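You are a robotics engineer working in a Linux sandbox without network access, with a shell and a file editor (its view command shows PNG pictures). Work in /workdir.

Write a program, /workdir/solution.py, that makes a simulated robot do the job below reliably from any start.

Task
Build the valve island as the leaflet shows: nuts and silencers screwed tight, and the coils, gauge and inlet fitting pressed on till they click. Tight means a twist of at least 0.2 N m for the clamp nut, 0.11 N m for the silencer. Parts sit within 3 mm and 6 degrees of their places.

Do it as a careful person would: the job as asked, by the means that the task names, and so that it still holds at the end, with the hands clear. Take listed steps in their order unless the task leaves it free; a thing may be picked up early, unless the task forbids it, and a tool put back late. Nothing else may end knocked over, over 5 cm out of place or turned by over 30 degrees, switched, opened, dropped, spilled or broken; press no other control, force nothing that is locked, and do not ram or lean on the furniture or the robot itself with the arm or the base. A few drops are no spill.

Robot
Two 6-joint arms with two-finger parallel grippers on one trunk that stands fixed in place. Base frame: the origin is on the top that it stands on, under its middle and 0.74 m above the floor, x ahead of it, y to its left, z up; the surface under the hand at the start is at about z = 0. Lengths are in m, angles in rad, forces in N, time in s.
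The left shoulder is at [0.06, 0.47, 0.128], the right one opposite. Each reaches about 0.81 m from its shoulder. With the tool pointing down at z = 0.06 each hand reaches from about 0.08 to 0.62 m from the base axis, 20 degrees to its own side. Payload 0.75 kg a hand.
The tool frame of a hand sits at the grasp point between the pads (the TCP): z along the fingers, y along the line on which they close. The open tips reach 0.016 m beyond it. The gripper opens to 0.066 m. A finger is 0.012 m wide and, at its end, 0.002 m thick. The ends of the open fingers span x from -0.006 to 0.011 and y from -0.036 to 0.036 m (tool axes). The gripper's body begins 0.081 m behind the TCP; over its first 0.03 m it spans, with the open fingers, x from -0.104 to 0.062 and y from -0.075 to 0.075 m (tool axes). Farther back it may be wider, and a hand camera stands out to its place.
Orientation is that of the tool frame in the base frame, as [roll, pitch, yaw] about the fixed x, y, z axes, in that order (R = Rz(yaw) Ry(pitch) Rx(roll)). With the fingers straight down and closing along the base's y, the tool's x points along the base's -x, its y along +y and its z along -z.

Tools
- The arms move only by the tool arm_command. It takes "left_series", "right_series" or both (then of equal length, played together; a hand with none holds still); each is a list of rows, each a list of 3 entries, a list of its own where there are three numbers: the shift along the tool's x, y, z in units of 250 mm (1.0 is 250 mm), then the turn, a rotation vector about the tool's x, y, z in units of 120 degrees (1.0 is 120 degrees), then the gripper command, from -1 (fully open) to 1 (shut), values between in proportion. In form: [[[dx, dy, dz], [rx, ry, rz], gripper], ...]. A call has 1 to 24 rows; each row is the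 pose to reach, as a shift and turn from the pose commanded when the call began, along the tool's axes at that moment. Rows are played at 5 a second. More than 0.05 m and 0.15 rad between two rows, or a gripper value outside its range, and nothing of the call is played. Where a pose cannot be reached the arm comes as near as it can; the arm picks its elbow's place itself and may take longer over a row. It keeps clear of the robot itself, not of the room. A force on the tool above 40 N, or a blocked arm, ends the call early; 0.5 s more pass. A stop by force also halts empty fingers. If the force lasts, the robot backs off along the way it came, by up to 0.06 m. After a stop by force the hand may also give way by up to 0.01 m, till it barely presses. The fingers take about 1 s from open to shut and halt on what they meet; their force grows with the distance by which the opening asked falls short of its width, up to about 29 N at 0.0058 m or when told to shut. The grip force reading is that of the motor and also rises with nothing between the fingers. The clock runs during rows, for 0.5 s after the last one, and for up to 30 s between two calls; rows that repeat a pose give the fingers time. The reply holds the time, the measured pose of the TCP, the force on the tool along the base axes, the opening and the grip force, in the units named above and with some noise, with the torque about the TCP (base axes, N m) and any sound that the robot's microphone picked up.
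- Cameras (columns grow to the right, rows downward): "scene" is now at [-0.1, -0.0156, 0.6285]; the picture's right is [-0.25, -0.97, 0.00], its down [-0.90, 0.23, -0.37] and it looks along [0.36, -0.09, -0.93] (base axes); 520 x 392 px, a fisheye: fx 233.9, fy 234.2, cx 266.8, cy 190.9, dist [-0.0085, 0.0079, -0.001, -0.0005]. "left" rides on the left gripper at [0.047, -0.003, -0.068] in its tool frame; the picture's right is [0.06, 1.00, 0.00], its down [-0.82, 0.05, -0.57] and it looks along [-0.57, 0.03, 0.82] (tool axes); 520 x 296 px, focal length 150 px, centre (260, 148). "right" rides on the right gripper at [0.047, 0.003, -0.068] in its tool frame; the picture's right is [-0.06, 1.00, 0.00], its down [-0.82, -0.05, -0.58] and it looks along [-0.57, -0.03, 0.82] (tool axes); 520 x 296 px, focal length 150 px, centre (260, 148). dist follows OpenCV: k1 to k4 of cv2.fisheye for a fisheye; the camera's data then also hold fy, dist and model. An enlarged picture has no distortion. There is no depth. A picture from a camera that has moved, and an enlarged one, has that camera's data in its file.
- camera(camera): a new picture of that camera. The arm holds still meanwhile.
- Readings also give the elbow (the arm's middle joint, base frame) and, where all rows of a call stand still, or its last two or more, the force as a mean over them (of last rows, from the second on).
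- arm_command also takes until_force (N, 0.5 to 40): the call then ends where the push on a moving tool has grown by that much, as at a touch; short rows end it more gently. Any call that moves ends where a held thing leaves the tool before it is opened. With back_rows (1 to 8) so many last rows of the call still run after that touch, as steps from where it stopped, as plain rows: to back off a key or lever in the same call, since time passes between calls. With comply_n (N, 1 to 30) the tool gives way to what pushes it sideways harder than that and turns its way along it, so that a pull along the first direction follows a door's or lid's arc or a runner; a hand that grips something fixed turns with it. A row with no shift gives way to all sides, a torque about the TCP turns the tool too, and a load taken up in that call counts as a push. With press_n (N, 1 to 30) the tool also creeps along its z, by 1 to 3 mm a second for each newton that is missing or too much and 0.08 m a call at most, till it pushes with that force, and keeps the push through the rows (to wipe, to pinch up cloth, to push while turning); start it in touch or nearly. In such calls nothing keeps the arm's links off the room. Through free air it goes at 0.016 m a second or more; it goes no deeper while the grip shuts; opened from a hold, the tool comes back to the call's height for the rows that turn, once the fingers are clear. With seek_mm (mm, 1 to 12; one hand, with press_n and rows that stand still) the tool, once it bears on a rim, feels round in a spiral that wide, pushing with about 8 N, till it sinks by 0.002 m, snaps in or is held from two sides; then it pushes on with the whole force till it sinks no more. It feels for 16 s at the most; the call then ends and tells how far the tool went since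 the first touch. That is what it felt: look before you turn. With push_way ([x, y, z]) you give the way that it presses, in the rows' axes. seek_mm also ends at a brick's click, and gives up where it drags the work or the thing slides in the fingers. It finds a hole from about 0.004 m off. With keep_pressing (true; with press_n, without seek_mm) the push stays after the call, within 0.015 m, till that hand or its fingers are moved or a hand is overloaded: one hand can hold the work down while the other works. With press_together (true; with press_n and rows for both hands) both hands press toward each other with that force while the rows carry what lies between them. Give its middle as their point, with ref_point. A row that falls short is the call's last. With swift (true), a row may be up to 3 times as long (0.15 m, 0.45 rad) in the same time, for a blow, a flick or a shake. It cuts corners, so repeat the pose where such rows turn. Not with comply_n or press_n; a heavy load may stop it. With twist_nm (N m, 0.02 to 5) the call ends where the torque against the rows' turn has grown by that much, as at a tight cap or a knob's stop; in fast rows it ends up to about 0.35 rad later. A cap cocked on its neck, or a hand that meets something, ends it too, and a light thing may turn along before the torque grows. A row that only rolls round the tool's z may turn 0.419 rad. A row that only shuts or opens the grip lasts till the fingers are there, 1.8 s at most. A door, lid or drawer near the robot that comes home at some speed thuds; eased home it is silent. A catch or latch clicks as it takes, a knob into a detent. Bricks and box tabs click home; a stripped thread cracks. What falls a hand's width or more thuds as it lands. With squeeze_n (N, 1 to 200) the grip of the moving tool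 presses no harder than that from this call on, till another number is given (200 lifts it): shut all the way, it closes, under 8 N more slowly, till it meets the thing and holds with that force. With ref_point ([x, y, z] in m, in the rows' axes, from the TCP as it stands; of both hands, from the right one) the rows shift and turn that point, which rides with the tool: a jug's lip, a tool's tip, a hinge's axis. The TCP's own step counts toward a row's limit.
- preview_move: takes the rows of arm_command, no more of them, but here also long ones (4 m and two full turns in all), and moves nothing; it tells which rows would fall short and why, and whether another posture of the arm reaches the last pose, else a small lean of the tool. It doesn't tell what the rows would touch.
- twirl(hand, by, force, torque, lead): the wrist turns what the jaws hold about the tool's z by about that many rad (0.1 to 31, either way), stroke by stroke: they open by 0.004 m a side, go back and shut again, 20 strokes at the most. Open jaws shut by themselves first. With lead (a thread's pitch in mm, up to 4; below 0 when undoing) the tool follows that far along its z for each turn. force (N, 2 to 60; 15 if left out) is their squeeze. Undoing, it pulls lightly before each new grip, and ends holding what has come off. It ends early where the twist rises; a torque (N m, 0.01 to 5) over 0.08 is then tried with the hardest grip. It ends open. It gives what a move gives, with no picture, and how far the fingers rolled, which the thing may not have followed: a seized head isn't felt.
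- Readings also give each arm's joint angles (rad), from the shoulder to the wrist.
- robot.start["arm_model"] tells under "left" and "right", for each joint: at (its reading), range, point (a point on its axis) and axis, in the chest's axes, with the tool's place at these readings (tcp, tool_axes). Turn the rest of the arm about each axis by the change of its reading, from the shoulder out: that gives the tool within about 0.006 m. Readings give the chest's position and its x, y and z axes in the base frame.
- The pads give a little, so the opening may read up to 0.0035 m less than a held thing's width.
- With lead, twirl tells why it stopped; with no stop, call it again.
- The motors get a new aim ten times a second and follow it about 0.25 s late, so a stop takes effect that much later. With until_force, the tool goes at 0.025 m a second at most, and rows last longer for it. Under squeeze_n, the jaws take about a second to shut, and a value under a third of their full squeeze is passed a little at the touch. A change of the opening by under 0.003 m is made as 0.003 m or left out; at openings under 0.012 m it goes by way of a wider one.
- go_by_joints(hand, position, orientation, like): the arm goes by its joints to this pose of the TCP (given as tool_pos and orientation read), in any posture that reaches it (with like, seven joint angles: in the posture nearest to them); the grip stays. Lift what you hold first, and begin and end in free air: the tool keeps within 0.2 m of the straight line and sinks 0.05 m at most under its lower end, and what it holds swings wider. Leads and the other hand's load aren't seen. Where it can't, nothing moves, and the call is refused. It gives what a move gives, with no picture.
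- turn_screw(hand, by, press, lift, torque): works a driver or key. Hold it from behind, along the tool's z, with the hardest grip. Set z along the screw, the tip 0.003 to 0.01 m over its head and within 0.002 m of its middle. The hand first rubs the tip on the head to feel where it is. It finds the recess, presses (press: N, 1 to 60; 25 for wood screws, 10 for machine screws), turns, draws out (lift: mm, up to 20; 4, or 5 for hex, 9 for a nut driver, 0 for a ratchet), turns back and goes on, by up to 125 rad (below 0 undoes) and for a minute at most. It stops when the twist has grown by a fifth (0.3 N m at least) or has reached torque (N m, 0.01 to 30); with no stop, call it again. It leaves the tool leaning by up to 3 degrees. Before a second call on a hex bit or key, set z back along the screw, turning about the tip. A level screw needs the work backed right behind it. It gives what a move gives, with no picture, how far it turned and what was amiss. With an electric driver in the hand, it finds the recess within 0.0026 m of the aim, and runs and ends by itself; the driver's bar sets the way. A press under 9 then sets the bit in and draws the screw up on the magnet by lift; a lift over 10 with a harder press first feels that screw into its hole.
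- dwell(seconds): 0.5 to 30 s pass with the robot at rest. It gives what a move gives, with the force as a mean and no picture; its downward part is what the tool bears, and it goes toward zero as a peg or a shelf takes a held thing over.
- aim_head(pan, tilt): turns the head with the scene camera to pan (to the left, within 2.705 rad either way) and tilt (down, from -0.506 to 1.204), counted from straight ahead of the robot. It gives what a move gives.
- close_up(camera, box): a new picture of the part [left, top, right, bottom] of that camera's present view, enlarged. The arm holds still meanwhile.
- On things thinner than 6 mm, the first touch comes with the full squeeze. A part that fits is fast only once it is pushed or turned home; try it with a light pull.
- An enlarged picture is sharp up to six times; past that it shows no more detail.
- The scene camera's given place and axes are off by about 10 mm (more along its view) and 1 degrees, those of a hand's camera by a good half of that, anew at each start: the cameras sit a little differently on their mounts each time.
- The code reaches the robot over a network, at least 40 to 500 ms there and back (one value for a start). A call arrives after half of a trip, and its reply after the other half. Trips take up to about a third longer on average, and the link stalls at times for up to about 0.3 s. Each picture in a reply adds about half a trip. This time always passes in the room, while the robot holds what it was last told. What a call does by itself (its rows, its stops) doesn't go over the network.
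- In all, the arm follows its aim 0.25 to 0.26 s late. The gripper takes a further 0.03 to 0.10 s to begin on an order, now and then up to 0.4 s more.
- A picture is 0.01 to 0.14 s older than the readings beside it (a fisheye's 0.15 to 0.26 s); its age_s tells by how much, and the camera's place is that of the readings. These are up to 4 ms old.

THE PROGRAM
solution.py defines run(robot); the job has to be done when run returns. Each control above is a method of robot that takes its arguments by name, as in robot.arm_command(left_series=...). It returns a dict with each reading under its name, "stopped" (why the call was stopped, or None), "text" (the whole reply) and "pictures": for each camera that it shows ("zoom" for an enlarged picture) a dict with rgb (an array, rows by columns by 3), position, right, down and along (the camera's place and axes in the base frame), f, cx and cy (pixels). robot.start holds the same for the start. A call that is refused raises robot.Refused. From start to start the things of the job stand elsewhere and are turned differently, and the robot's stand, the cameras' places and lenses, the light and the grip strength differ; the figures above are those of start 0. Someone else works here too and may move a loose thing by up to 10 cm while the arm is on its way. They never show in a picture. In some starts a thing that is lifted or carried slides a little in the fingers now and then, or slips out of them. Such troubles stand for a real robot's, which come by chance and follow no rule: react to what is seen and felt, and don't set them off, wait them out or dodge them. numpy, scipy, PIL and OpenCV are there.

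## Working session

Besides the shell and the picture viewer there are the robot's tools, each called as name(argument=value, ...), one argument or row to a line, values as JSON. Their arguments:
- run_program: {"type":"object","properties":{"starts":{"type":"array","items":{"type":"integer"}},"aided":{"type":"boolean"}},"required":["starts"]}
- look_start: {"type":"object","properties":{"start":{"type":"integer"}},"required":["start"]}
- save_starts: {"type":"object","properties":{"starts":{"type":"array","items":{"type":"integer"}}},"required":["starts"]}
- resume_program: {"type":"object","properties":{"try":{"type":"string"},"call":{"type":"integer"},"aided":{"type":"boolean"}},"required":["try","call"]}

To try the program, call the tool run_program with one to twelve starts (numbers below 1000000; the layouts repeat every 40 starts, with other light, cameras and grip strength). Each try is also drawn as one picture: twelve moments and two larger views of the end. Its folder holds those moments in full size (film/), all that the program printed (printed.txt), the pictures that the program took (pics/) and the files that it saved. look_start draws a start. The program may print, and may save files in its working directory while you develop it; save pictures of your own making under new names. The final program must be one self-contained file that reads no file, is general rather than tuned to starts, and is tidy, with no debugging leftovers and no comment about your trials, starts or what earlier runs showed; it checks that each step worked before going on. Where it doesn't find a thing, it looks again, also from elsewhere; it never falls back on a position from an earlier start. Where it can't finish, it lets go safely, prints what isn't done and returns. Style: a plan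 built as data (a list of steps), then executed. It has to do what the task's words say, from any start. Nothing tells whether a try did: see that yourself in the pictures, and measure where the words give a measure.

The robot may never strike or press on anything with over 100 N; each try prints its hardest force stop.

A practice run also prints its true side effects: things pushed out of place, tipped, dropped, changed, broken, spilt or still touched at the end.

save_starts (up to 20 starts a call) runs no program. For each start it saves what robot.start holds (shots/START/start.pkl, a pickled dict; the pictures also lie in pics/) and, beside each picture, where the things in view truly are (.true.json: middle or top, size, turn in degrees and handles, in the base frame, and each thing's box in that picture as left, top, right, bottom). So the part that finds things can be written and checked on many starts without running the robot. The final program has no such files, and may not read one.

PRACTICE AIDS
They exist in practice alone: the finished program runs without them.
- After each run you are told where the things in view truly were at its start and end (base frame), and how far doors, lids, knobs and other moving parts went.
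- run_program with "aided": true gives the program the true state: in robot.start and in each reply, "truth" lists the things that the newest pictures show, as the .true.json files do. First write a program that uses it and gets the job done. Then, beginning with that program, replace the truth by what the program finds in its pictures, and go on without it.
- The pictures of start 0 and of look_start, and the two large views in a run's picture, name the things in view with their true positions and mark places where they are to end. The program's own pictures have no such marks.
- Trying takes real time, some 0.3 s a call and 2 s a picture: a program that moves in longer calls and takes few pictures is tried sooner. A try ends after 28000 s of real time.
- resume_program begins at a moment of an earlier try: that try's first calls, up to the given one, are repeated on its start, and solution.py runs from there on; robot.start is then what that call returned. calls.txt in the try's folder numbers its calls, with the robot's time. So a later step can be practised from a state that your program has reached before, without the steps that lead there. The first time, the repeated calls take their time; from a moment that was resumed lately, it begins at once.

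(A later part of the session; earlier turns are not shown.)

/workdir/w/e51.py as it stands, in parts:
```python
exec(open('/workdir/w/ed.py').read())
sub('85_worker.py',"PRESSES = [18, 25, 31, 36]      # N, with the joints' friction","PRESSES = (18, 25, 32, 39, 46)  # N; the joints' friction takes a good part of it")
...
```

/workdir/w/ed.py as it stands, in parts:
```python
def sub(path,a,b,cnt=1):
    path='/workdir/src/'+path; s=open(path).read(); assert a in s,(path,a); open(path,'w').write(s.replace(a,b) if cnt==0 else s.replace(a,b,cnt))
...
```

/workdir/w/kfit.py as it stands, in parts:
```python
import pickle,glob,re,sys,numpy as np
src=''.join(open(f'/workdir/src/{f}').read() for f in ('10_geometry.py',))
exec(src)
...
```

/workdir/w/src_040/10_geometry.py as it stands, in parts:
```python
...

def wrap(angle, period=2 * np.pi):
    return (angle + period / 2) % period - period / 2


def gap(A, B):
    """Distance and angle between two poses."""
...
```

```bash
cd /workdir && cat src/80_observer.py | grep -v '#dev$'; cat w/res.py; cat src/95_dev.py
```

```text
# ---------------------------------------------------------------- looking around

HEAD_TILT = 1.1
SURVEY_TILES = [(xs, (y - 0.2, y + 0.2)) for xs in ((-0.04, 0.35), (0.32, 0.74)) for y in (0.19, -0.19, 0.57, -0.57)]
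STUDY_VIEWS = (     # how far from the manifold's middle, lean, roll, opening
    (0.03, -0.2, 0.0, 0.066), (0.05, 0.1, 1.0, 0.066), (0.06, -0.1, -1.3, 0.03),
    (0.08, 0.15, -2.2, 0.066), (-0.04, 0.3, 0.0, 0.045), (0.0, -0.2, 2.0, 0.03))
NO_LOAD = np.zeros((0, 3))


def fisheye_pixels(picture, points):
    local = apply(inv(camera_pose(picture)), points)
    radius = np.hypot(local[:, 0], local[:, 1]) + 1e-9
    angle = np.arctan2(radius, local[:, 2])
    angle = angle * np.polyval([*picture["dist"][::-1], 1], angle ** 2)
    return local[:, :2] * (angle / radius)[:, None] * (picture["f"], picture["fy"]) + (picture["cx"], picture["cy"])


def slid(T):
    """Poses along the length of a part."""
    return [T @ shift(x) for x in np.linspace(-0.014, 0.014, 9)]


class Observer:
    """Keeps the picture of the bench up to date."""

    def __init__(self, robot):
        self.link = Link(robot)
        self.arms = [Arm(self.link, side) for side in SHOULDERS]
        self.bench = Bench()
        self.pan, self.head_correction, self.head_eye = 0.0, np.eye(4), np.array([-0.1, 0, 0.63])

    def park(self, arm):
        T = pose(pointing_down(0), arm.shoulder + (0.22, 0, 0.21))
        if gap(arm.tool, T)[0] > 0.04:
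            known = self.bench.manifold is not None
            arm.run(safe_way(arm, self.bench, T, NO_LOAD) if known else [arm.solve(T)])

    def travel(self, arm, T, load=NO_LOAD):
        for other in self.arms:
            if other is not arm:
                self.park(other)
        for slack in (-1, 0.03):
            if gap(arm.tool, T)[0] > slack:
                arm.run(safe_way(arm, self.bench, T, load), hold=1)
        for slack in (3 * MM, 5 * MM, 7 * MM):
            if slack < gap(arm.tool, T)[0] < 0.06:
                arm.line(T, hold=1)
        if gap(arm.tool, T)[0] > 15 * MM:
            raise Setback(f"the {arm.side} arm does not get there")

    def head_views(self, pan):
        for arm in self.arms:
            self.park(arm)
        self.link.call("aim_head", pan=pan, tilt=HEAD_TILT)
        whole, views = self.link.picture("scene"), []
        limit = np.array(whole["rgb"].shape[1::-1])
        for xs, ys in SURVEY_TILES:
            uv = fisheye_pixels(whole, cuboid(xs, ys, (0,)))
            picture = self.link.picture("scene", (*np.maximum(uv.min(0), 0), *np.minimum(uv.max(0), limit)))
            views.append(View.of(picture, self.link.gains["scene"], camera_pose(picture)))
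        return views

    def prepare(self):
        """Finds the fixtures, learns the arms' errors from them, and finds the parts."""
        for pan in (0.0, 0.3, -0.3):
            views = self.head_views(pan)
            seen = self.bench.find_fixtures(plan_view(views))
            if seen is not None:
                break
        else:
            raise Setback("the manifold is not in sight")
        self.pan = pan
        self.bench.find_leaflet(plan_view(views))
        for arm in self.arms:
            self.study(arm)
        self.head_correction = self.bench.manifold @ inv(seen)
        self.survey(views)

    def survey(self, views=None):
        """Brings the list of loose parts up to date from the head camera."""
        bench = self.bench
        plan = plan_view([view.at(self.head_correction @ view.T) for view in views or self.head_views(self.pan)])
        bench.strays, self.head_eye = [], plan.eye
        bench.loose = [part for part in bench.loose if self.still_there(plan, part)]
        bench.strays = bench.find_parts(plan, plan, [piece for arm in self.arms for piece in arm.pieces()])

    def still_there(self, plan, part):
        kind = part.kind
        blockers = self.bench.solids(part.middle, 0.07 + kind.radius, part)
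        fit = locate([plan], kind.shape, kind.centre, [part.T], 0.012, grain_for(kind), ON_SUPPORT, blockers, 1, 1.2)
        return fit.score > LEAST_SCORE

    def search(self, kind, last_seen):
        """Looks for a missing part with the head, then from close by: at likely places first, then all over."""
        bench, missing = self.bench, self.bench.missing()[kind]
        self.survey()
        places = [*bench.strays, last_seen, *apply(bench.manifold, cuboid((-0.32, -0.1, 0.1, 0.32), (0.05 * np.sign(bench.manifold[0, 1]),), (0,)))]
        places += [shoulder + 0.16 * unit((shoulder - self.head_eye) * (1, 1, 0)) for shoulder in SHOULDERS.values()]
        if not any(part.kind is kind for part in bench.loose):
            places += sorted(cuboid((0.08, 0.24, 0.4, 0.56), np.linspace(-0.64, 0.64, 9), (0,)), key=lambda p: norm(p - last_seen))
        for place in places:
            if bench.missing()[kind] < max(missing, 1) and any(part.kind is kind for part in bench.loose):
                return
            self.inspect(place * (1, 1, 0))
        bench.refuted = []

    def inspect(self, place):
        """Looks for the missing parts around a place with a hand's camera."""
        bench, around = self.bench, Surroundings(self.bench)
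        choices = [(arm, self.view_pose(arm, place, lean, roll, 0.24), abs(lean) + 0.3 * abs(roll))
                   for arm in self.arms for lean in (-0.7, -0.4, 0, 0.3, 0.6) for roll in (0, -1.5, 1.5)]
        solids, spots = bench.solids(place, 0.2), place + cuboid(*[np.linspace(-0.08, 0.08, 17)] * 2, (0.006,))
        spots = spots[distance_to(solids, spots) > 3 * MM]
        weights = 1 + 10 * hidden(solids, self.head_eye, spots)
        costs = [cost + arm.effort(T) + 5 * norm(arm.shoulder - T[:3, 3])
                 + 8 * weights @ hidden(solids, (T @ arm.mount())[:3, 3], spots) / (weights.sum() + 1) for arm, T, cost in choices]
        for arm, T, _ in (choices[k] for k in np.argsort(costs) if np.isfinite(costs[k])):
            if min(around.palm_room(T), around.arm_room(arm, T), around.finger_room(T, FULL_OPENING)) > 0.02:
                arm.grip = FULL_OPENING
                self.travel(arm, T)
                view = arm.look(ball(place, 0.1))
                bench.strays = [stray for stray in bench.strays if norm(stray - place) > 0.03]
                bench.find_parts(plan_view([view]), view, arm.pieces()[:2])
                return

    @staticmethod
    def view_pose(arm, spot, lean, roll, height):
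        """A tool pose, within reach if possible, in which the camera sees a spot from a height above it."""
        outward = arm.outward(shift(*spot))[0]
        R = pointing_down(np.arctan2(outward[1], outward[0]), lean) @ rot(EZ * roll)
        sight = R @ unit(arm.mount()[:3, 2] + 2.5 * EZ)
        T = pose(R, spot + sight * height / sight[2] - R @ arm.mount()[:3, 3])
        while not np.isfinite(arm.effort(T)) and arm.outward(T)[1] > 0.3:
            T = shift(*(-0.02 * outward)) @ T
        return T

    def study(self, arm):
        """Looks at the manifold from several sides to learn how the arm and its camera truly stand."""
        for along, lean, roll, opening in STUDY_VIEWS:
            spot = self.bench.manifold[:3, 3] + unit(arm.shoulder * EY) * along
            arm.grip = opening
            arm.run([arm.solve(self.view_pose(arm, spot, lean, roll, 0.215))], hold=4)
            self.learn(arm, arm.look())
        arm.grip = FULL_OPENING
        self.park(arm)

    def learn(self, arm, view):
        arm.study_fingers(view)
        fit = search_island(view, self.bench.island(), self.bench.manifold, arm.fingers(view))
        if fit.edges > 0.72 and fit.seen > 300:
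            arm.note(view, fit, np.zeros(3))
        self.bench.manifold = calibrate(self.arms, self.bench.manifold)

    def sight_island(self, arm, view, near, blockers):
        """The manifold's pose as this hand's camera has it, most exact near a point."""
        T, shape = self.bench.manifold, self.bench.island()
        pivot, blockers = apply(inv(T), near), np.concatenate([blockers, arm.fingers(view)])
        spread, views = [0.003] * 3 + [0.5 * DEG] * 3, [view]
        fit = refine(views, shape, arm.drift @ T, (3, 2.2, 1.4, 0.9, 0.6), spread, blockers, pivot, T)
        if fit.seen < 600:
            views.append(arm.look().at(view.T))
            fit = refine(views, shape, arm.drift @ T, (4, 3, 2, 1.2, 0.7), spread, blockers, pivot, T)
        if fit.edges < 0.7:
            starts = [shift(*step) @ T for step in ball(np.zeros(3), 4 * MM)]
            fits = [refine(views, shape, U, (4, 3, 2, 1.2, 0.7), spread, blockers, pivot, T) for U in starts]
            fit = max(fits + [fit], key=lambda f: f.edges)
        if fit.edges < 0.45 or fit.edges * fit.seen < 60:
            raise Setback("the manifold is not seen well enough")
        arm.drift = fit.T @ inv(T)
        return fit.T

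    def sight_loose(self, arm, part, step):
        """Looks at a part and notes where it is; returns its pose as this hand's camera has it, or None if it is gone."""
        kind, seat = part.kind, self.bench.manifold @ step.T
        if norm(part.middle - apply(seat, kind.centre)) < step.slide * MM + 0.035:
            view = arm.look(ball(apply(seat, kind.centre), min(kind.radius, 0.06) + 0.035))
            self.sight_island(arm, view, seat[:3, 3], moved_solids(kind.shape.solid, seat))
            fit = self.sight_seated(arm, view.at(inv(arm.drift) @ view.T), part, step)
            if fit.score < LEAST_SCORE - 0.05:
                return None
            upright = fit.T[2, 2] > np.cos(20 * DEG) and norm((fit.T - seat)[:2, 3]) < 6 * MM
            part.T, part.fast = fit.T, part.fast and (upright or step.thread > 0)
            return arm.drift @ fit.T
        fit = self.sight_part(arm, arm.look(ball(part.middle, kind.radius + 0.018)), part)
        if fit.score < LEAST_SCORE:
            self.bench.refuted.append((kind, part.middle))
            return None
        T = inv(self.sight_neighbours(arm, part, fit.T)) @ fit.T
        part.T = shift(z=min(np.subtract(self.bench.floors_for(part), kind.lowest(T)), key=abs)) @ T
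        return fit.T

    def sight_seated(self, arm, view, part, step):
        """Finds a part on its seat or part way down to it, else anywhere close by."""
        kind, seat = part.kind, self.bench.manifold @ step.T
        blockers = np.concatenate([self.bench.solids(seat[:3, 3], 0.12 + kind.radius, part), arm.fingers(view)])
        turns = np.arange(3 if 4 < kind.turns < 24 else 1) * 2 * np.pi / kind.turns / 3
        spread = [0.5 * MM, 0.5 * MM, 2 * MM, 1.5 * DEG, 1.5 * DEG, 1 if kind.turns > 2 else 1.5 * DEG]
        fits = [refine([view], kind.shape, shift(z=height * MM) @ seat @ spin(turn), (2.2, 1.5, 1, 0.6), spread, blockers, kind.centre)
                for height in np.arange(0, step.slide + 1, 3.5) for turn in turns]
        fit = max(fits, key=lambda f: f.score - 2.5 * abs(apply(f.T, kind.centre)[2] - part.middle[2]))
        fit.T = read_dial(view, kind, kind.nearest(fit.T, part.T))
        if fit.score < 0.7:
            other = self.sight_part(arm, view, part)
            fit = other if other.score > fit.score + 0.06 else fit
        return fit

    def sight_neighbours(self, arm, part, seen):
        """How far off this hand's camera has the things that stand close to a part, which it sees at a pose."""
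        kind, outline = part.kind, apply(part.T, part.kind.corners)
        things = self.bench.fixtures() + [(p.kind.shape, p.T) for p in self.bench.loose if p is not part]
        close = [(shape, T) for shape, T in things if distance_to(shape.solid, apply(inv(T), outline)).min() < 0.035]
        if not close:
            return np.eye(4)
        view, shape, spread = arm.look(), Shape.union(close), [0.008, 0.008, 0.004, DEG, DEG, 1.5 * DEG]
        blockers = np.concatenate([arm.fingers(view), moved_solids(kind.shape.solid, seen)])
        starts = [shift(*(apply(seen, kind.centre) - part.middle) * share) for share in (0, 1)]
        fit = max((refine([view], shape, T, (5, 3.5, 2.5, 1.6, 1.1), spread, blockers, part.middle) for T in starts), key=lambda f: f.edges)
        return fit.T if fit.edges > 0.5 and fit.seen > 60 else np.eye(4)

    def sight_part(self, arm, view, part):
        """Finds a loose part again close to where it should be."""
        kind, middle = part.kind, part.middle
        blockers = np.concatenate([self.bench.solids(middle, 0.12 + kind.radius, part), arm.fingers(view)])
        spread = [0.02, 0.02, 3 * MM, 2 * DEG, 2 * DEG, 1]
        poses = [shift(*middle) @ spin(k * 8 * DEG) @ shift(*-middle) @ part.T for k in (0, -1, 1)]
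        floors = self.bench.floors_for(part)

        def grounded(fit):
            return fit if np.abs(np.subtract(floors, kind.lowest(fit.T))).min() < 0.014 else Fit(part.T, 0.0)

        fit = grounded(locate([view], kind.shape, kind.centre, poses, 0.014, grain_for(kind), spread, blockers, 3))
        for (search, enough), floor in itertools.product(((locate_resting, 0.8), (locate_tumbled, 0.7)), floors):
            if fit.score < (enough if floor == floors[0] else 0.6) and (search is locate_resting or fit.score > 0.3):
                pixel = view.project(middle + EZ * (floor - kind.lowest(part.T)))
                other = grounded(search([view], kind, pixel, floor, 0.02, blockers))
                fit = other if other.score > fit.score + 0.02 else fit
        if kind.eyelets and fit.score > 0.4:
            fit.T = self.sight_eyelets(arm, view, kind, slid(fit.T), spread, blockers, kind.centre).T
        fit.T = read_dial(view, kind, kind.nearest(fit.T, part.T))
        return fit

    def sight_held(self, arm, view, hold, borne):
        """Measures anew how the part sits between the fingers; borne tells that it is down at its spot."""
        kind, view, fingers = hold.part.kind, view.at(arm.mount()), finger_solids(arm.opening + 0.001)
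        tipped = self.sight_tipped(arm, view, hold, fingers, (0.12 if borne else 0.6) * MM) if kind.eyelets else None
        if tipped is not None and (borne or tipped.score > 0.86):
            hold.T = tipped.T
            return
        spread, pivot = [4 * MM, 1 * MM, 4 * MM, 2 * DEG, 6 * DEG, 4 * DEG], apply(inv(hold.T), EZ * 0.008)
        sight = unit(apply(hold.T, pivot) - view.eye)

        def merit(fit):     # a pose that shows few edges is borne out more easily
            return fit.score + 0.2 * np.log(fit.seen + 1) - 0.12 * np.arccos(min(fit.T[:3, 2] @ hold.T[:3, 2], 1))

        starts = [hold.T @ spin(turn * DEG) for turn in ((0, 20, -20) if kind.turns == 6 and not borne else (0,))]
        fit = max((refine([view], kind.shape, T, (2.5, 1.8, 1.2, 0.8, 0.5, 0.4), spread, fingers, pivot) for T in starts), key=merit)
        for enough, turns in ((0.82, range(-30, 31, 6)), (0.58, [*range(-78, -30, 6), *range(36, 79, 6)])):
            if fit.score < enough:
                poses = [shift(*(sight * depth + EZ * 0.008)) @ spin(turn * DEG, EY) @ shift(z=-0.008) @ hold.T
                         for depth in (-0.005, 0, 0.005) for turn in turns]
                other = locate([view], kind.shape, pivot, poses, 0.012, 0.7 * MM, spread, fingers, 4, 0.4, sight)
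                fit = other if merit(other) > merit(fit) + 0.02 else fit
        if kind.eyelets and fit.score > 0.4:
            fit = max(self.sight_eyelets(arm, view, kind, slid(fit.T), spread, fingers, pivot), tipped, key=lambda f: f.score + 0.04 * (f is tipped))
        if borne and kind.turns == 6:       # its corners do not stand out against the manifold
            fit.T[:3, :3] = swing(hold.T[:3, 2], fit.T[:3, 2]) @ hold.T[:3, :3]
        if fit.score > 0.45:
            hold.T = read_dial(view, kind, kind.nearest(fit.T, hold.T))

    def sight_tipped(self, arm, view, hold, fingers, play):
        """Fits a long part that may have tipped about the middle of the pads."""
        pads = shift(PAD_MIDDLE, 0, apply(hold.T, hold.part.kind.centre)[2])
        guesses = [pads @ spin(turn * DEG, EY) @ inv(pads) @ hold.T for turn in np.linspace(-10.5, 10.5, 15)]
        spread = [play, 0.5 * MM, play, 2 * DEG, 1.5 * DEG, 2 * DEG]
        return self.sight_eyelets(arm, view, hold.part.kind, guesses, spread, fingers, apply(inv(hold.T), pads[:3, 3]))

    @staticmethod
    def sight_eyelets(arm, view, kind, guesses, spread, blockers, pivot):
        """The fit of a long part that enlarged pictures of its holes bear out best; the middle guess is the likeliest."""
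        likeliest, wide = guesses[len(guesses) // 2], View.of(arm.lens, np.ones(3), view.T)
        holes, to_base = apply(likeliest, np.array(kind.eyelets)), arm.tool @ arm.mount() @ inv(view.T)
        zooms = [arm.look(apply(to_base, ball(hole, 0.025))).at(view.T) for hole in holes if wide.shows(wide.project(hole), -5)]

        def fitted(guess):
            T = refine([view] + zooms, kind.shape, guess, (2.6, 2, 1.4, 0.9, 0.6), spread, blockers, pivot).T
            checks = [judge(picture, T, *visible(kind.shape, T, picture, blockers), apply(T, pivot)) for picture in [view] + zooms * 2]
            return Fit(T, np.mean([check.edges * ramp(check.seen, 20, 80) for check in checks]))

        fits = [fitted(guess) for guess in guesses]
        fit = max(fits, key=lambda f: f.score - 0.05 * ramp(norm(apply(f.T, kind.eyelets[0]) - holes[0]), 2 * MM, 6 * MM))
        return fit


def work(worker):
    global MOST_TRIES
    MOST_TRIES=8; broken=False
    for k in range(getattr(DEV,'step',0),len(PLAN)):
        step=PLAN[k]
        if step.part in SKIP or broken and k<18: continue
        DEV.say("STEP",k,step.part)
        if not worker.install(step):
            print("not done:", step.part); DEV.say("FAILED",k,step.part); worker.stand_down(); broken=broken or 2<=k<=10
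        DEV.step=k+1; DEV.save(worker)
        if k>=LAST: break
    worker.stand_down(); DEV.say("END"); verdict(worker)
def run(robot):
  try:
    if STATE: w=DEV.load(robot,STATE)
    else: w=Worker(robot); w.prepare(); DEV.save(w)
    work(w)
  except Exception: DEV.say("CRASH",traceback.format_exc()); print(traceback.format_exc())
def verdict(w):
    M=w.bench.manifold; whole=w.link.picture("scene"); seen={}
    for x in (-.14,-.07,0,.07,.14):
        uv=fisheye_pixels(whole,apply(inv(w.head_correction)@M,cuboid((x-.035,x+.035),(-.035,.035),(0,.05))))
        r=w.link.call("close_up",camera="scene",box=[float(v) for v in (*uv.min(0),*uv.max(0))]); T=r.get('truth') or []
        for t in (T.get('things',[]) if isinstance(T,dict) else T): seen[(t['name'],*t['centre'])]=t
    if not seen: return
    yaw=90*round(np.arctan2(M[1,0],M[0,0])/DEG/90); R=rot(EZ*yaw*DEG); rows=[]
    for s in PLAN:
        if s.again: continue
        c=R@apply(s.T,s.kind.centre); L=[t for t in seen.values() if s.part in t['name'] and norm(np.subtract(t['centre'],c+M[:3,3]))<.025]
        rows.append((s,c,min(L,key=lambda t:norm(np.subtract(t['centre'],c+M[:3,3]))) if L else None))
    if not any(t for s,c,t in rows): return
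    o=np.median([np.subtract(t['centre'],c) for s,c,t in rows if t],0); o[2]=.032; out=[]; worst=[0,0]
    for s,c,t in rows:
        if not t: out.append(s.part+':?'); continue
        e=(np.subtract(t['centre'],c)-o)*1e3; per=360/(1 if s.kind.dial else s.kind.turns); a=(t['yaw']-yaw-s.yaw+per/2)%per-per/2
        if s.thread: a=0
        if norm(e)>1.9 or abs(a)>3 or t['tilt']>3 and t['tilt']<177 or s.finish=='press' and s.kind.turns>4: out.append(f"{s.part}:{np.round(e).astype(int)} y{a:.0f} t{t['tilt']}")
    DEV.say("VERDICT",'; '.join(out))


import re, pickle, time, os, sys, traceback
from PIL import Image
np.set_printoptions(precision=2, suppress=True, linewidth=200)
class Dev:
    def __init__(s): s.n = 0; s.clock = 0; s.ims = []; s.t0 = time.time(); s.truth = []; s.calls = []; s.f = None; s.echo = False; s.c0 = time.process_time()
    def call(s, control, arguments, reply):
        s.n += 1; s.clock = reply.get('clock', s.clock)
        if reply.get('truth'): s.truth = reply['truth']
        r = dict(reply); r['pictures'] = {k: {a: b for a, b in p.items() if a != 'rgb'} for k, p in (reply.get('pictures') or {}).items()}
        with open('calls.pkl', 'ab') as f: pickle.dump((control, arguments, r), f)
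        keys = ('clock', 'left_', 'right_', 'chest', 'head')
        extra = [l for l in reply['text'].split('\n') if l.strip() and not l.startswith(keys) and 'joints allow' not in l and 'stops so far' not in l]
        if control not in ('camera', 'close_up', 'preview_move') and (extra or reply.get('stopped')): s.say('   >', control, {k: v for k, v in arguments.items() if 'series' not in k and k != 'push_way'}, re.sub('; the commanded pose[^|]*', '', ' | '.join(extra))[:300])
    def say(s, *a):
        a = [f'[{s.n} {s.clock:.0f}s]'] + [round(float(x), 2) if isinstance(x, (float, np.floating)) else x for x in a]
        if s.echo: print(*a)
        else:
            with open('log.txt', 'a') as f: print(*a, file=f)
    def true(s, name, near):
        c = [t for t in (s.truth.get('things', []) if isinstance(s.truth, dict) else s.truth) if name in t['name'] and norm(np.subtract(t['centre'], near)) < .05]
        if not c: return ''
        t = min(c, key=lambda t: norm(np.subtract(t['centre'], near))); return 'TRUE %s y%d t%d' % (np.round(np.multiply(t['centre'], 1e3)).astype(int), t['yaw'], t['tilt'])
    def mmdeg(s, T): x = untwist(T); return np.r_[x[:3] * 1e3, x[3:] / DEG]
    def raw(s, tag, views, fit, blockers, **extra):
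        V = [(cv2.imencode('.jpg', np.nan_to_num(v.rgb).clip(0, 255).astype(np.uint8), [cv2.IMWRITE_JPEG_QUALITY, 96])[1], v.f, v.centre, v.T, v.up) for v in views]
        with open('raw.pkl', 'ab') as f: pickle.dump(dict(n=s.n, tag=tag, views=V, T=fit.T, score=fit.score, edges=fit.edges, blockers=blockers.astype(np.float32), **extra), f)
    def show(s, tag, view, shape, fit, blockers=NO_SOLIDS):
        im = np.nan_to_num(view.rgb).clip(0, 255).astype(np.uint8).copy()
        edges, _ = visible(shape, fit.T, view, blockers); used, uv, n, off, st = match_edges(view, fit.T, edges, 2)
        for p, o, k in zip(view.project(apply(fit.T, used[:, :3])), off, st):
            cv2.circle(im, tuple(np.round(p * 16).astype(int).tolist()), 8, (0, 255, 0) if k > .3 and abs(o) < 1.3 else (255, 0, 0), -1, cv2.LINE_AA, 4)
        cv2.putText(im, f'{s.n} {tag} {fit.score:.2f} e{fit.edges:.2f}', (2, 14), 0, .5, (255, 255, 0))
        os.makedirs('dbg', exist_ok=True); Image.fromarray(im).save(f'dbg/{s.n:04d}_{len(s.ims):03d}_{tag.replace(" ", "_")}.jpg', quality=88); s.ims.append(tag)
    def snap(s, tag, view):
        im = np.nan_to_num(view.rgb).clip(0, 255).astype(np.uint8).copy(); cv2.putText(im, f'{s.n} {tag}', (2, 14), 0, .5, (255, 255, 0))
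        os.makedirs('dbg', exist_ok=True); Image.fromarray(im).save(f'dbg/{s.n:04d}_{len(s.ims):03d}_{tag.replace(" ", "_")}.jpg', quality=88); s.ims.append(tag)
    def keep(s, name, obj): pickle.dump(obj, open(name + '.pkl', 'wb'))
    def state(s, w):
        b = w.bench; parts = lambda ps: [(p.kind.name, p.T, p.score) for p in ps]
        return dict(n=s.n, step=getattr(s, 'step', 0), gains=w.link.gains, head=w.head_correction, manifold=b.manifold, holder=b.holder, rack=b.rack, leaflet=vars(b.leaflet), strays=b.strays, loose=parts(b.loose), installed=parts(b.installed),
                    arms=[{**{k: v for k, v in vars(a).items() if k not in ('link', 'sightings')}, 'sightings': [vars(x) for x in a.sightings]} for a in w.arms])
    def save(s, w): os.makedirs('st', exist_ok=True); s.keep(f'st/{s.n}', s.state(w)); s.say('saved', 'real', int(time.time() - s.t0), 'cpu', int(time.process_time() - s.c0))
    def load(s, robot, path):
        d = pickle.load(open(path, 'rb')); s.n = d['n']; s.step = d.get('step', len(d['installed']))
        robot.start['pictures'] = {**{a['side']: a['lens'] for a in d['arms']}, 'scene': d['arms'][0]['lens']}
        w = Worker(robot); b = w.bench; w.link.gains = d['gains']; w.head_correction = d['head']; b.manifold, b.holder, b.rack = d['manifold'], d['holder'], d['rack']; vars(b.leaflet).update(d['leaflet']); b.strays = d.get('strays', [])
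        b.loose, b.installed = ([Part(KINDS[n], T, sc) for n, T, sc in d[k]] for k in ('loose', 'installed'))
        for a, e in zip(w.arms, d['arms']): vars(a).update(e); a.sightings = [Sighting(**x) for x in e['sightings']]
        return w
DEV = Dev()
```

```bash
cd /workdir && grep -n "wrap(" src/* w/res.py; python3 - <<'E'
exec(open('/workdir/w/ed.py').read())
sub('10_geometry.py','''def wrap(angle, period=2 * np.pi):
    return (angle + period / 2) % period - period / 2


''','')
E
./build.sh final && python3 w/unused.py && python3 - <<'E'
import re
s=open('/workdir/solution.py').read()
print('3+ blank lines:',[s[:m.start()].count('\n')+1 for m in re.finditer(r'\n\n\n\n',s)])
print('1 blank before top-level def/section:',[s[:m.start()].count('\n')+1 for m in re.finditer(r'[^\n]\n\n(def |class |@|# -----)',s)])
E
cat src/70_planning.py | grep -v '#dev$' | sed -n 1,140p
```

```text
src/10_geometry.py:70:def wrap(angle, period=2 * np.pi):
2820 solution.py
unused def __post_init__ 484
unused def lay 2678
unused def press 2691
unused def screw 2732
unused const _ 513
undefined set()
longest line 149
3+ blank lines: [1578]
1 blank before top-level def/section: [20, 590, 974, 2809]


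# ---------------------------------------------------------------- choosing holds and ways

LOOK_HEIGHT, TRAVEL_HEIGHT = 0.06, 0.12
REGRASP_COST = 6.0
DRAG_LENGTH, DRAG_OPENING = 0.04, 0.006
FINGERTIPS, PAD_MIDDLE = np.array([3.7, 0, 15.6]) * MM, 2.5 * MM
MOST_SLANT = {"lay": 38 * DEG, "press": 12 * DEG, "screw": 5 * DEG, None: np.pi}
HAND_CAMERA = pose(np.c_[EY, (-0.82, 0, -0.57), (-0.57, 0, 0.82)], (0.047, 0, -0.068))
TO_CAMERA = unit(HAND_CAMERA[:3, 3] - EZ * 0.012)       # from between the fingertips
LANDMARKS = cuboid(np.linspace(-0.155, 0.155, 17), (-0.034, 0, 0.034), (0,))
FALLS = np.array([3, 9, 16]) * MM       # how far a part that sits badly in the hand may be let fall
FOOT_STEPS = ((0.112, 0.06), (0.1, 0.09), (0.08, 0.12), (0.06, 0.15), (0.03, 0.3))    # radius and height round a shoulder
HAND_POINTS = np.vstack([hand_corners(0.05), cuboid((-25, 28), (-50, -25, 0, 25, 50), (-78, -104)) * MM])


class Grasps:
    """All tool poses, in the frame of a part, in which the hand can hold it."""

    def __init__(self, kind):
        rows = []
        for point, axis, width, depth, cost, slants in kind.holds:
            zero = -EZ if abs(axis[2]) < 0.5 else EX
            for y, angle in itertools.product((axis, -axis), slants):
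                z = rot(axis * angle) @ zero
                R = np.c_[np.cross(y, z), y, z]
                T = pose(R, point - R @ (0.003 * (z[2] > -0.99), 0, depth))
                if distance_to(PALM_SOLIDS, apply(inv(T), kind.corners)).min() > 0.005:
                    rows.append((T, width, cost))
        self.T, self.width, self.cost = (np.array(column) for column in zip(*rows))

    def turned(self, U):
        other = copy.copy(self)
        other.T = U @ self.T
        return other

    def plus(self, hold):
        """These grasps and the present hold, which comes once for each fall."""
        other = copy.copy(self)
        other.T = np.concatenate([self.T, [inv(hold.T) @ shift(z=-fall) for fall in FALLS]])
        other.width, other.cost = np.r_[self.width, [hold.width] * len(FALLS)], np.r_[self.cost, (FALLS / FALLS[0] - 1) ** 2]
        return other

    @property
    def slant(self):
        return np.arccos(np.clip(-self.T[:, 2, 2], -1, 1))


GRASPS = {kind: Grasps(kind) for kind in KINDS.values()}


@dataclass(eq=False)
class Spot:
    """A pose for a part, on the bench or, where it slides into place, on the manifold."""
    T: np.ndarray
    slide: float = 0.0
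    final: bool = False
    landmarks: np.ndarray = None    # points of the manifold by which a camera finds it


@dataclass
class Hop:
    """One pick and place."""
    arm: Arm
    grasp: np.ndarray
    width: float
    spot: Spot
    cost: float


@dataclass
class Hold:
    """A part in a hand, with its pose in the tool's frame and the spot that it is bound for."""
    arm: Arm
    part: Part
    T: np.ndarray
    width: float
    spot: Spot
    origin: np.ndarray      # the tool's pose when it took hold

    @property
    def load(self):
        return apply(self.T, self.part.kind.corners)

    @property
    def pose(self):
        return self.arm.tool @ self.T

    @property
    def kept(self):
        return abs(self.arm.opening - self.width) < 4.5 * MM


class Surroundings:
    """What a hand must keep clear of."""

    def __init__(self, bench, without=None):
        self.bench, self.without = bench, without
        self.cloud = bench.cloud(without)
        self.tree = cKDTree(self.cloud)
        self.solids = np.concatenate([moved_solids(s.solid, T) for s, T in bench.members(without)])
        self.tall = np.concatenate([bench.leaflet.solid, ROBOT.solid])

    def finger_room(self, T, opening):
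        """How much room the fingers have; their tips may come close to what is under them."""
        tips = apply(T, hand_corners(opening)[np.r_[0:4, 12:16]])
        if min(tips[:, 2].min(), distance_to(self.solids, tips).min()) < 0:
            return -1.0
        near = self.cloud[self.tree.query_ball_point(apply(T, (0, 0, -0.03)), 0.085)]
        local = apply(inv(shift(z=2.5 * MM) @ T), near)
        return distance_to(finger_solids(opening), local).min() if len(near) else 1.0

    def palm_room(self, T):
        near = self.cloud[self.tree.query_ball_point(apply(T, (0, 0, -0.13)), 0.14)]
        lowest = apply(T, hand_corners(0)[24:])[:, 2].min()
        return min(lowest, distance_to(PALM_SOLIDS, apply(inv(T), near)).min() if len(near) else 1.0)

    def arm_room(self, arm, T):
        _, _, elbow, wrist = forward(arm.shoulder, inverse(arm.shoulder, T), True)
        return distance_to(self.tall, np.linspace(wrist, elbow, 6)).min() - 0.04

    def crowding(self, arm, T, opening, lenient=False):
        """The cost of coming down to a pose with the fingers open so far."""
        own = own_room(np.array([forward(arm.shoulder, arm.solve(arm.over(T, z))) for z in (0, LOOK_HEIGHT / 2)])).min()
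        if not own > -0.015:
            return np.inf
        fingers = self.finger_room(T, min(opening, FULL_OPENING))
        if fingers < (0.3 if lenient else 1) * MM:
            return np.inf
        body = min(self.palm_room(T), self.palm_room(arm.over(T, LOOK_HEIGHT)), self.arm_room(arm, T))
        if body < (0 if lenient else 0.004) or own < 0.03 and not arm.may_descend(T, LOOK_HEIGHT, opening):
            return np.inf
        return 4 * ramp(own, 0.03, -0.008) + 1.5 * ramp(body, 0.015, 0.004) + 1.0 * ramp(fingers, 0.004, 0.001)

    def widest(self, T, width, margins):
        """The widest opening, of those with these margins (mm) to either side, for which there is room."""
        openings = [min(width + 2 * margin * MM, FULL_OPENING) for margin in margins]
        return next((o for o in openings if self.finger_room(T, o) > 2.5 * MM), openings[-1])
```

```bash
cd /workdir && cat > build.sh <<'E'
#!/bin/bash
# build.sh final | dev [extra files]
cd /workdir
if [ "$1" = final ]; then cat src/[1-8]*.py src/90*.py | grep -v '#dev$' | python3 -c "
import re,sys
s=sys.stdin.read(); s=re.sub(r'\n+(# -----)',r'\n\n\n\1',s); s=re.sub(r'\n{4,}','\n\n\n',s); sys.stdout.write(s.rstrip()+'\n')" > solution.py; else shift; cat src/[1-9]*.py "$@" > solution.py; fi
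python3 -m py_compile solution.py && wc -l solution.py
E
./build.sh final && python3 w/unused.py && cp solution.py w/final_v1.py && rm -rf w/src_v1 && cp -r src w/src_v1
```

```text
2821 solution.py
unused def __post_init__ 484
unused def lay 2679
unused def press 2692
unused def screw 2733
unused const _ 513
undefined set()
longest line 149
```

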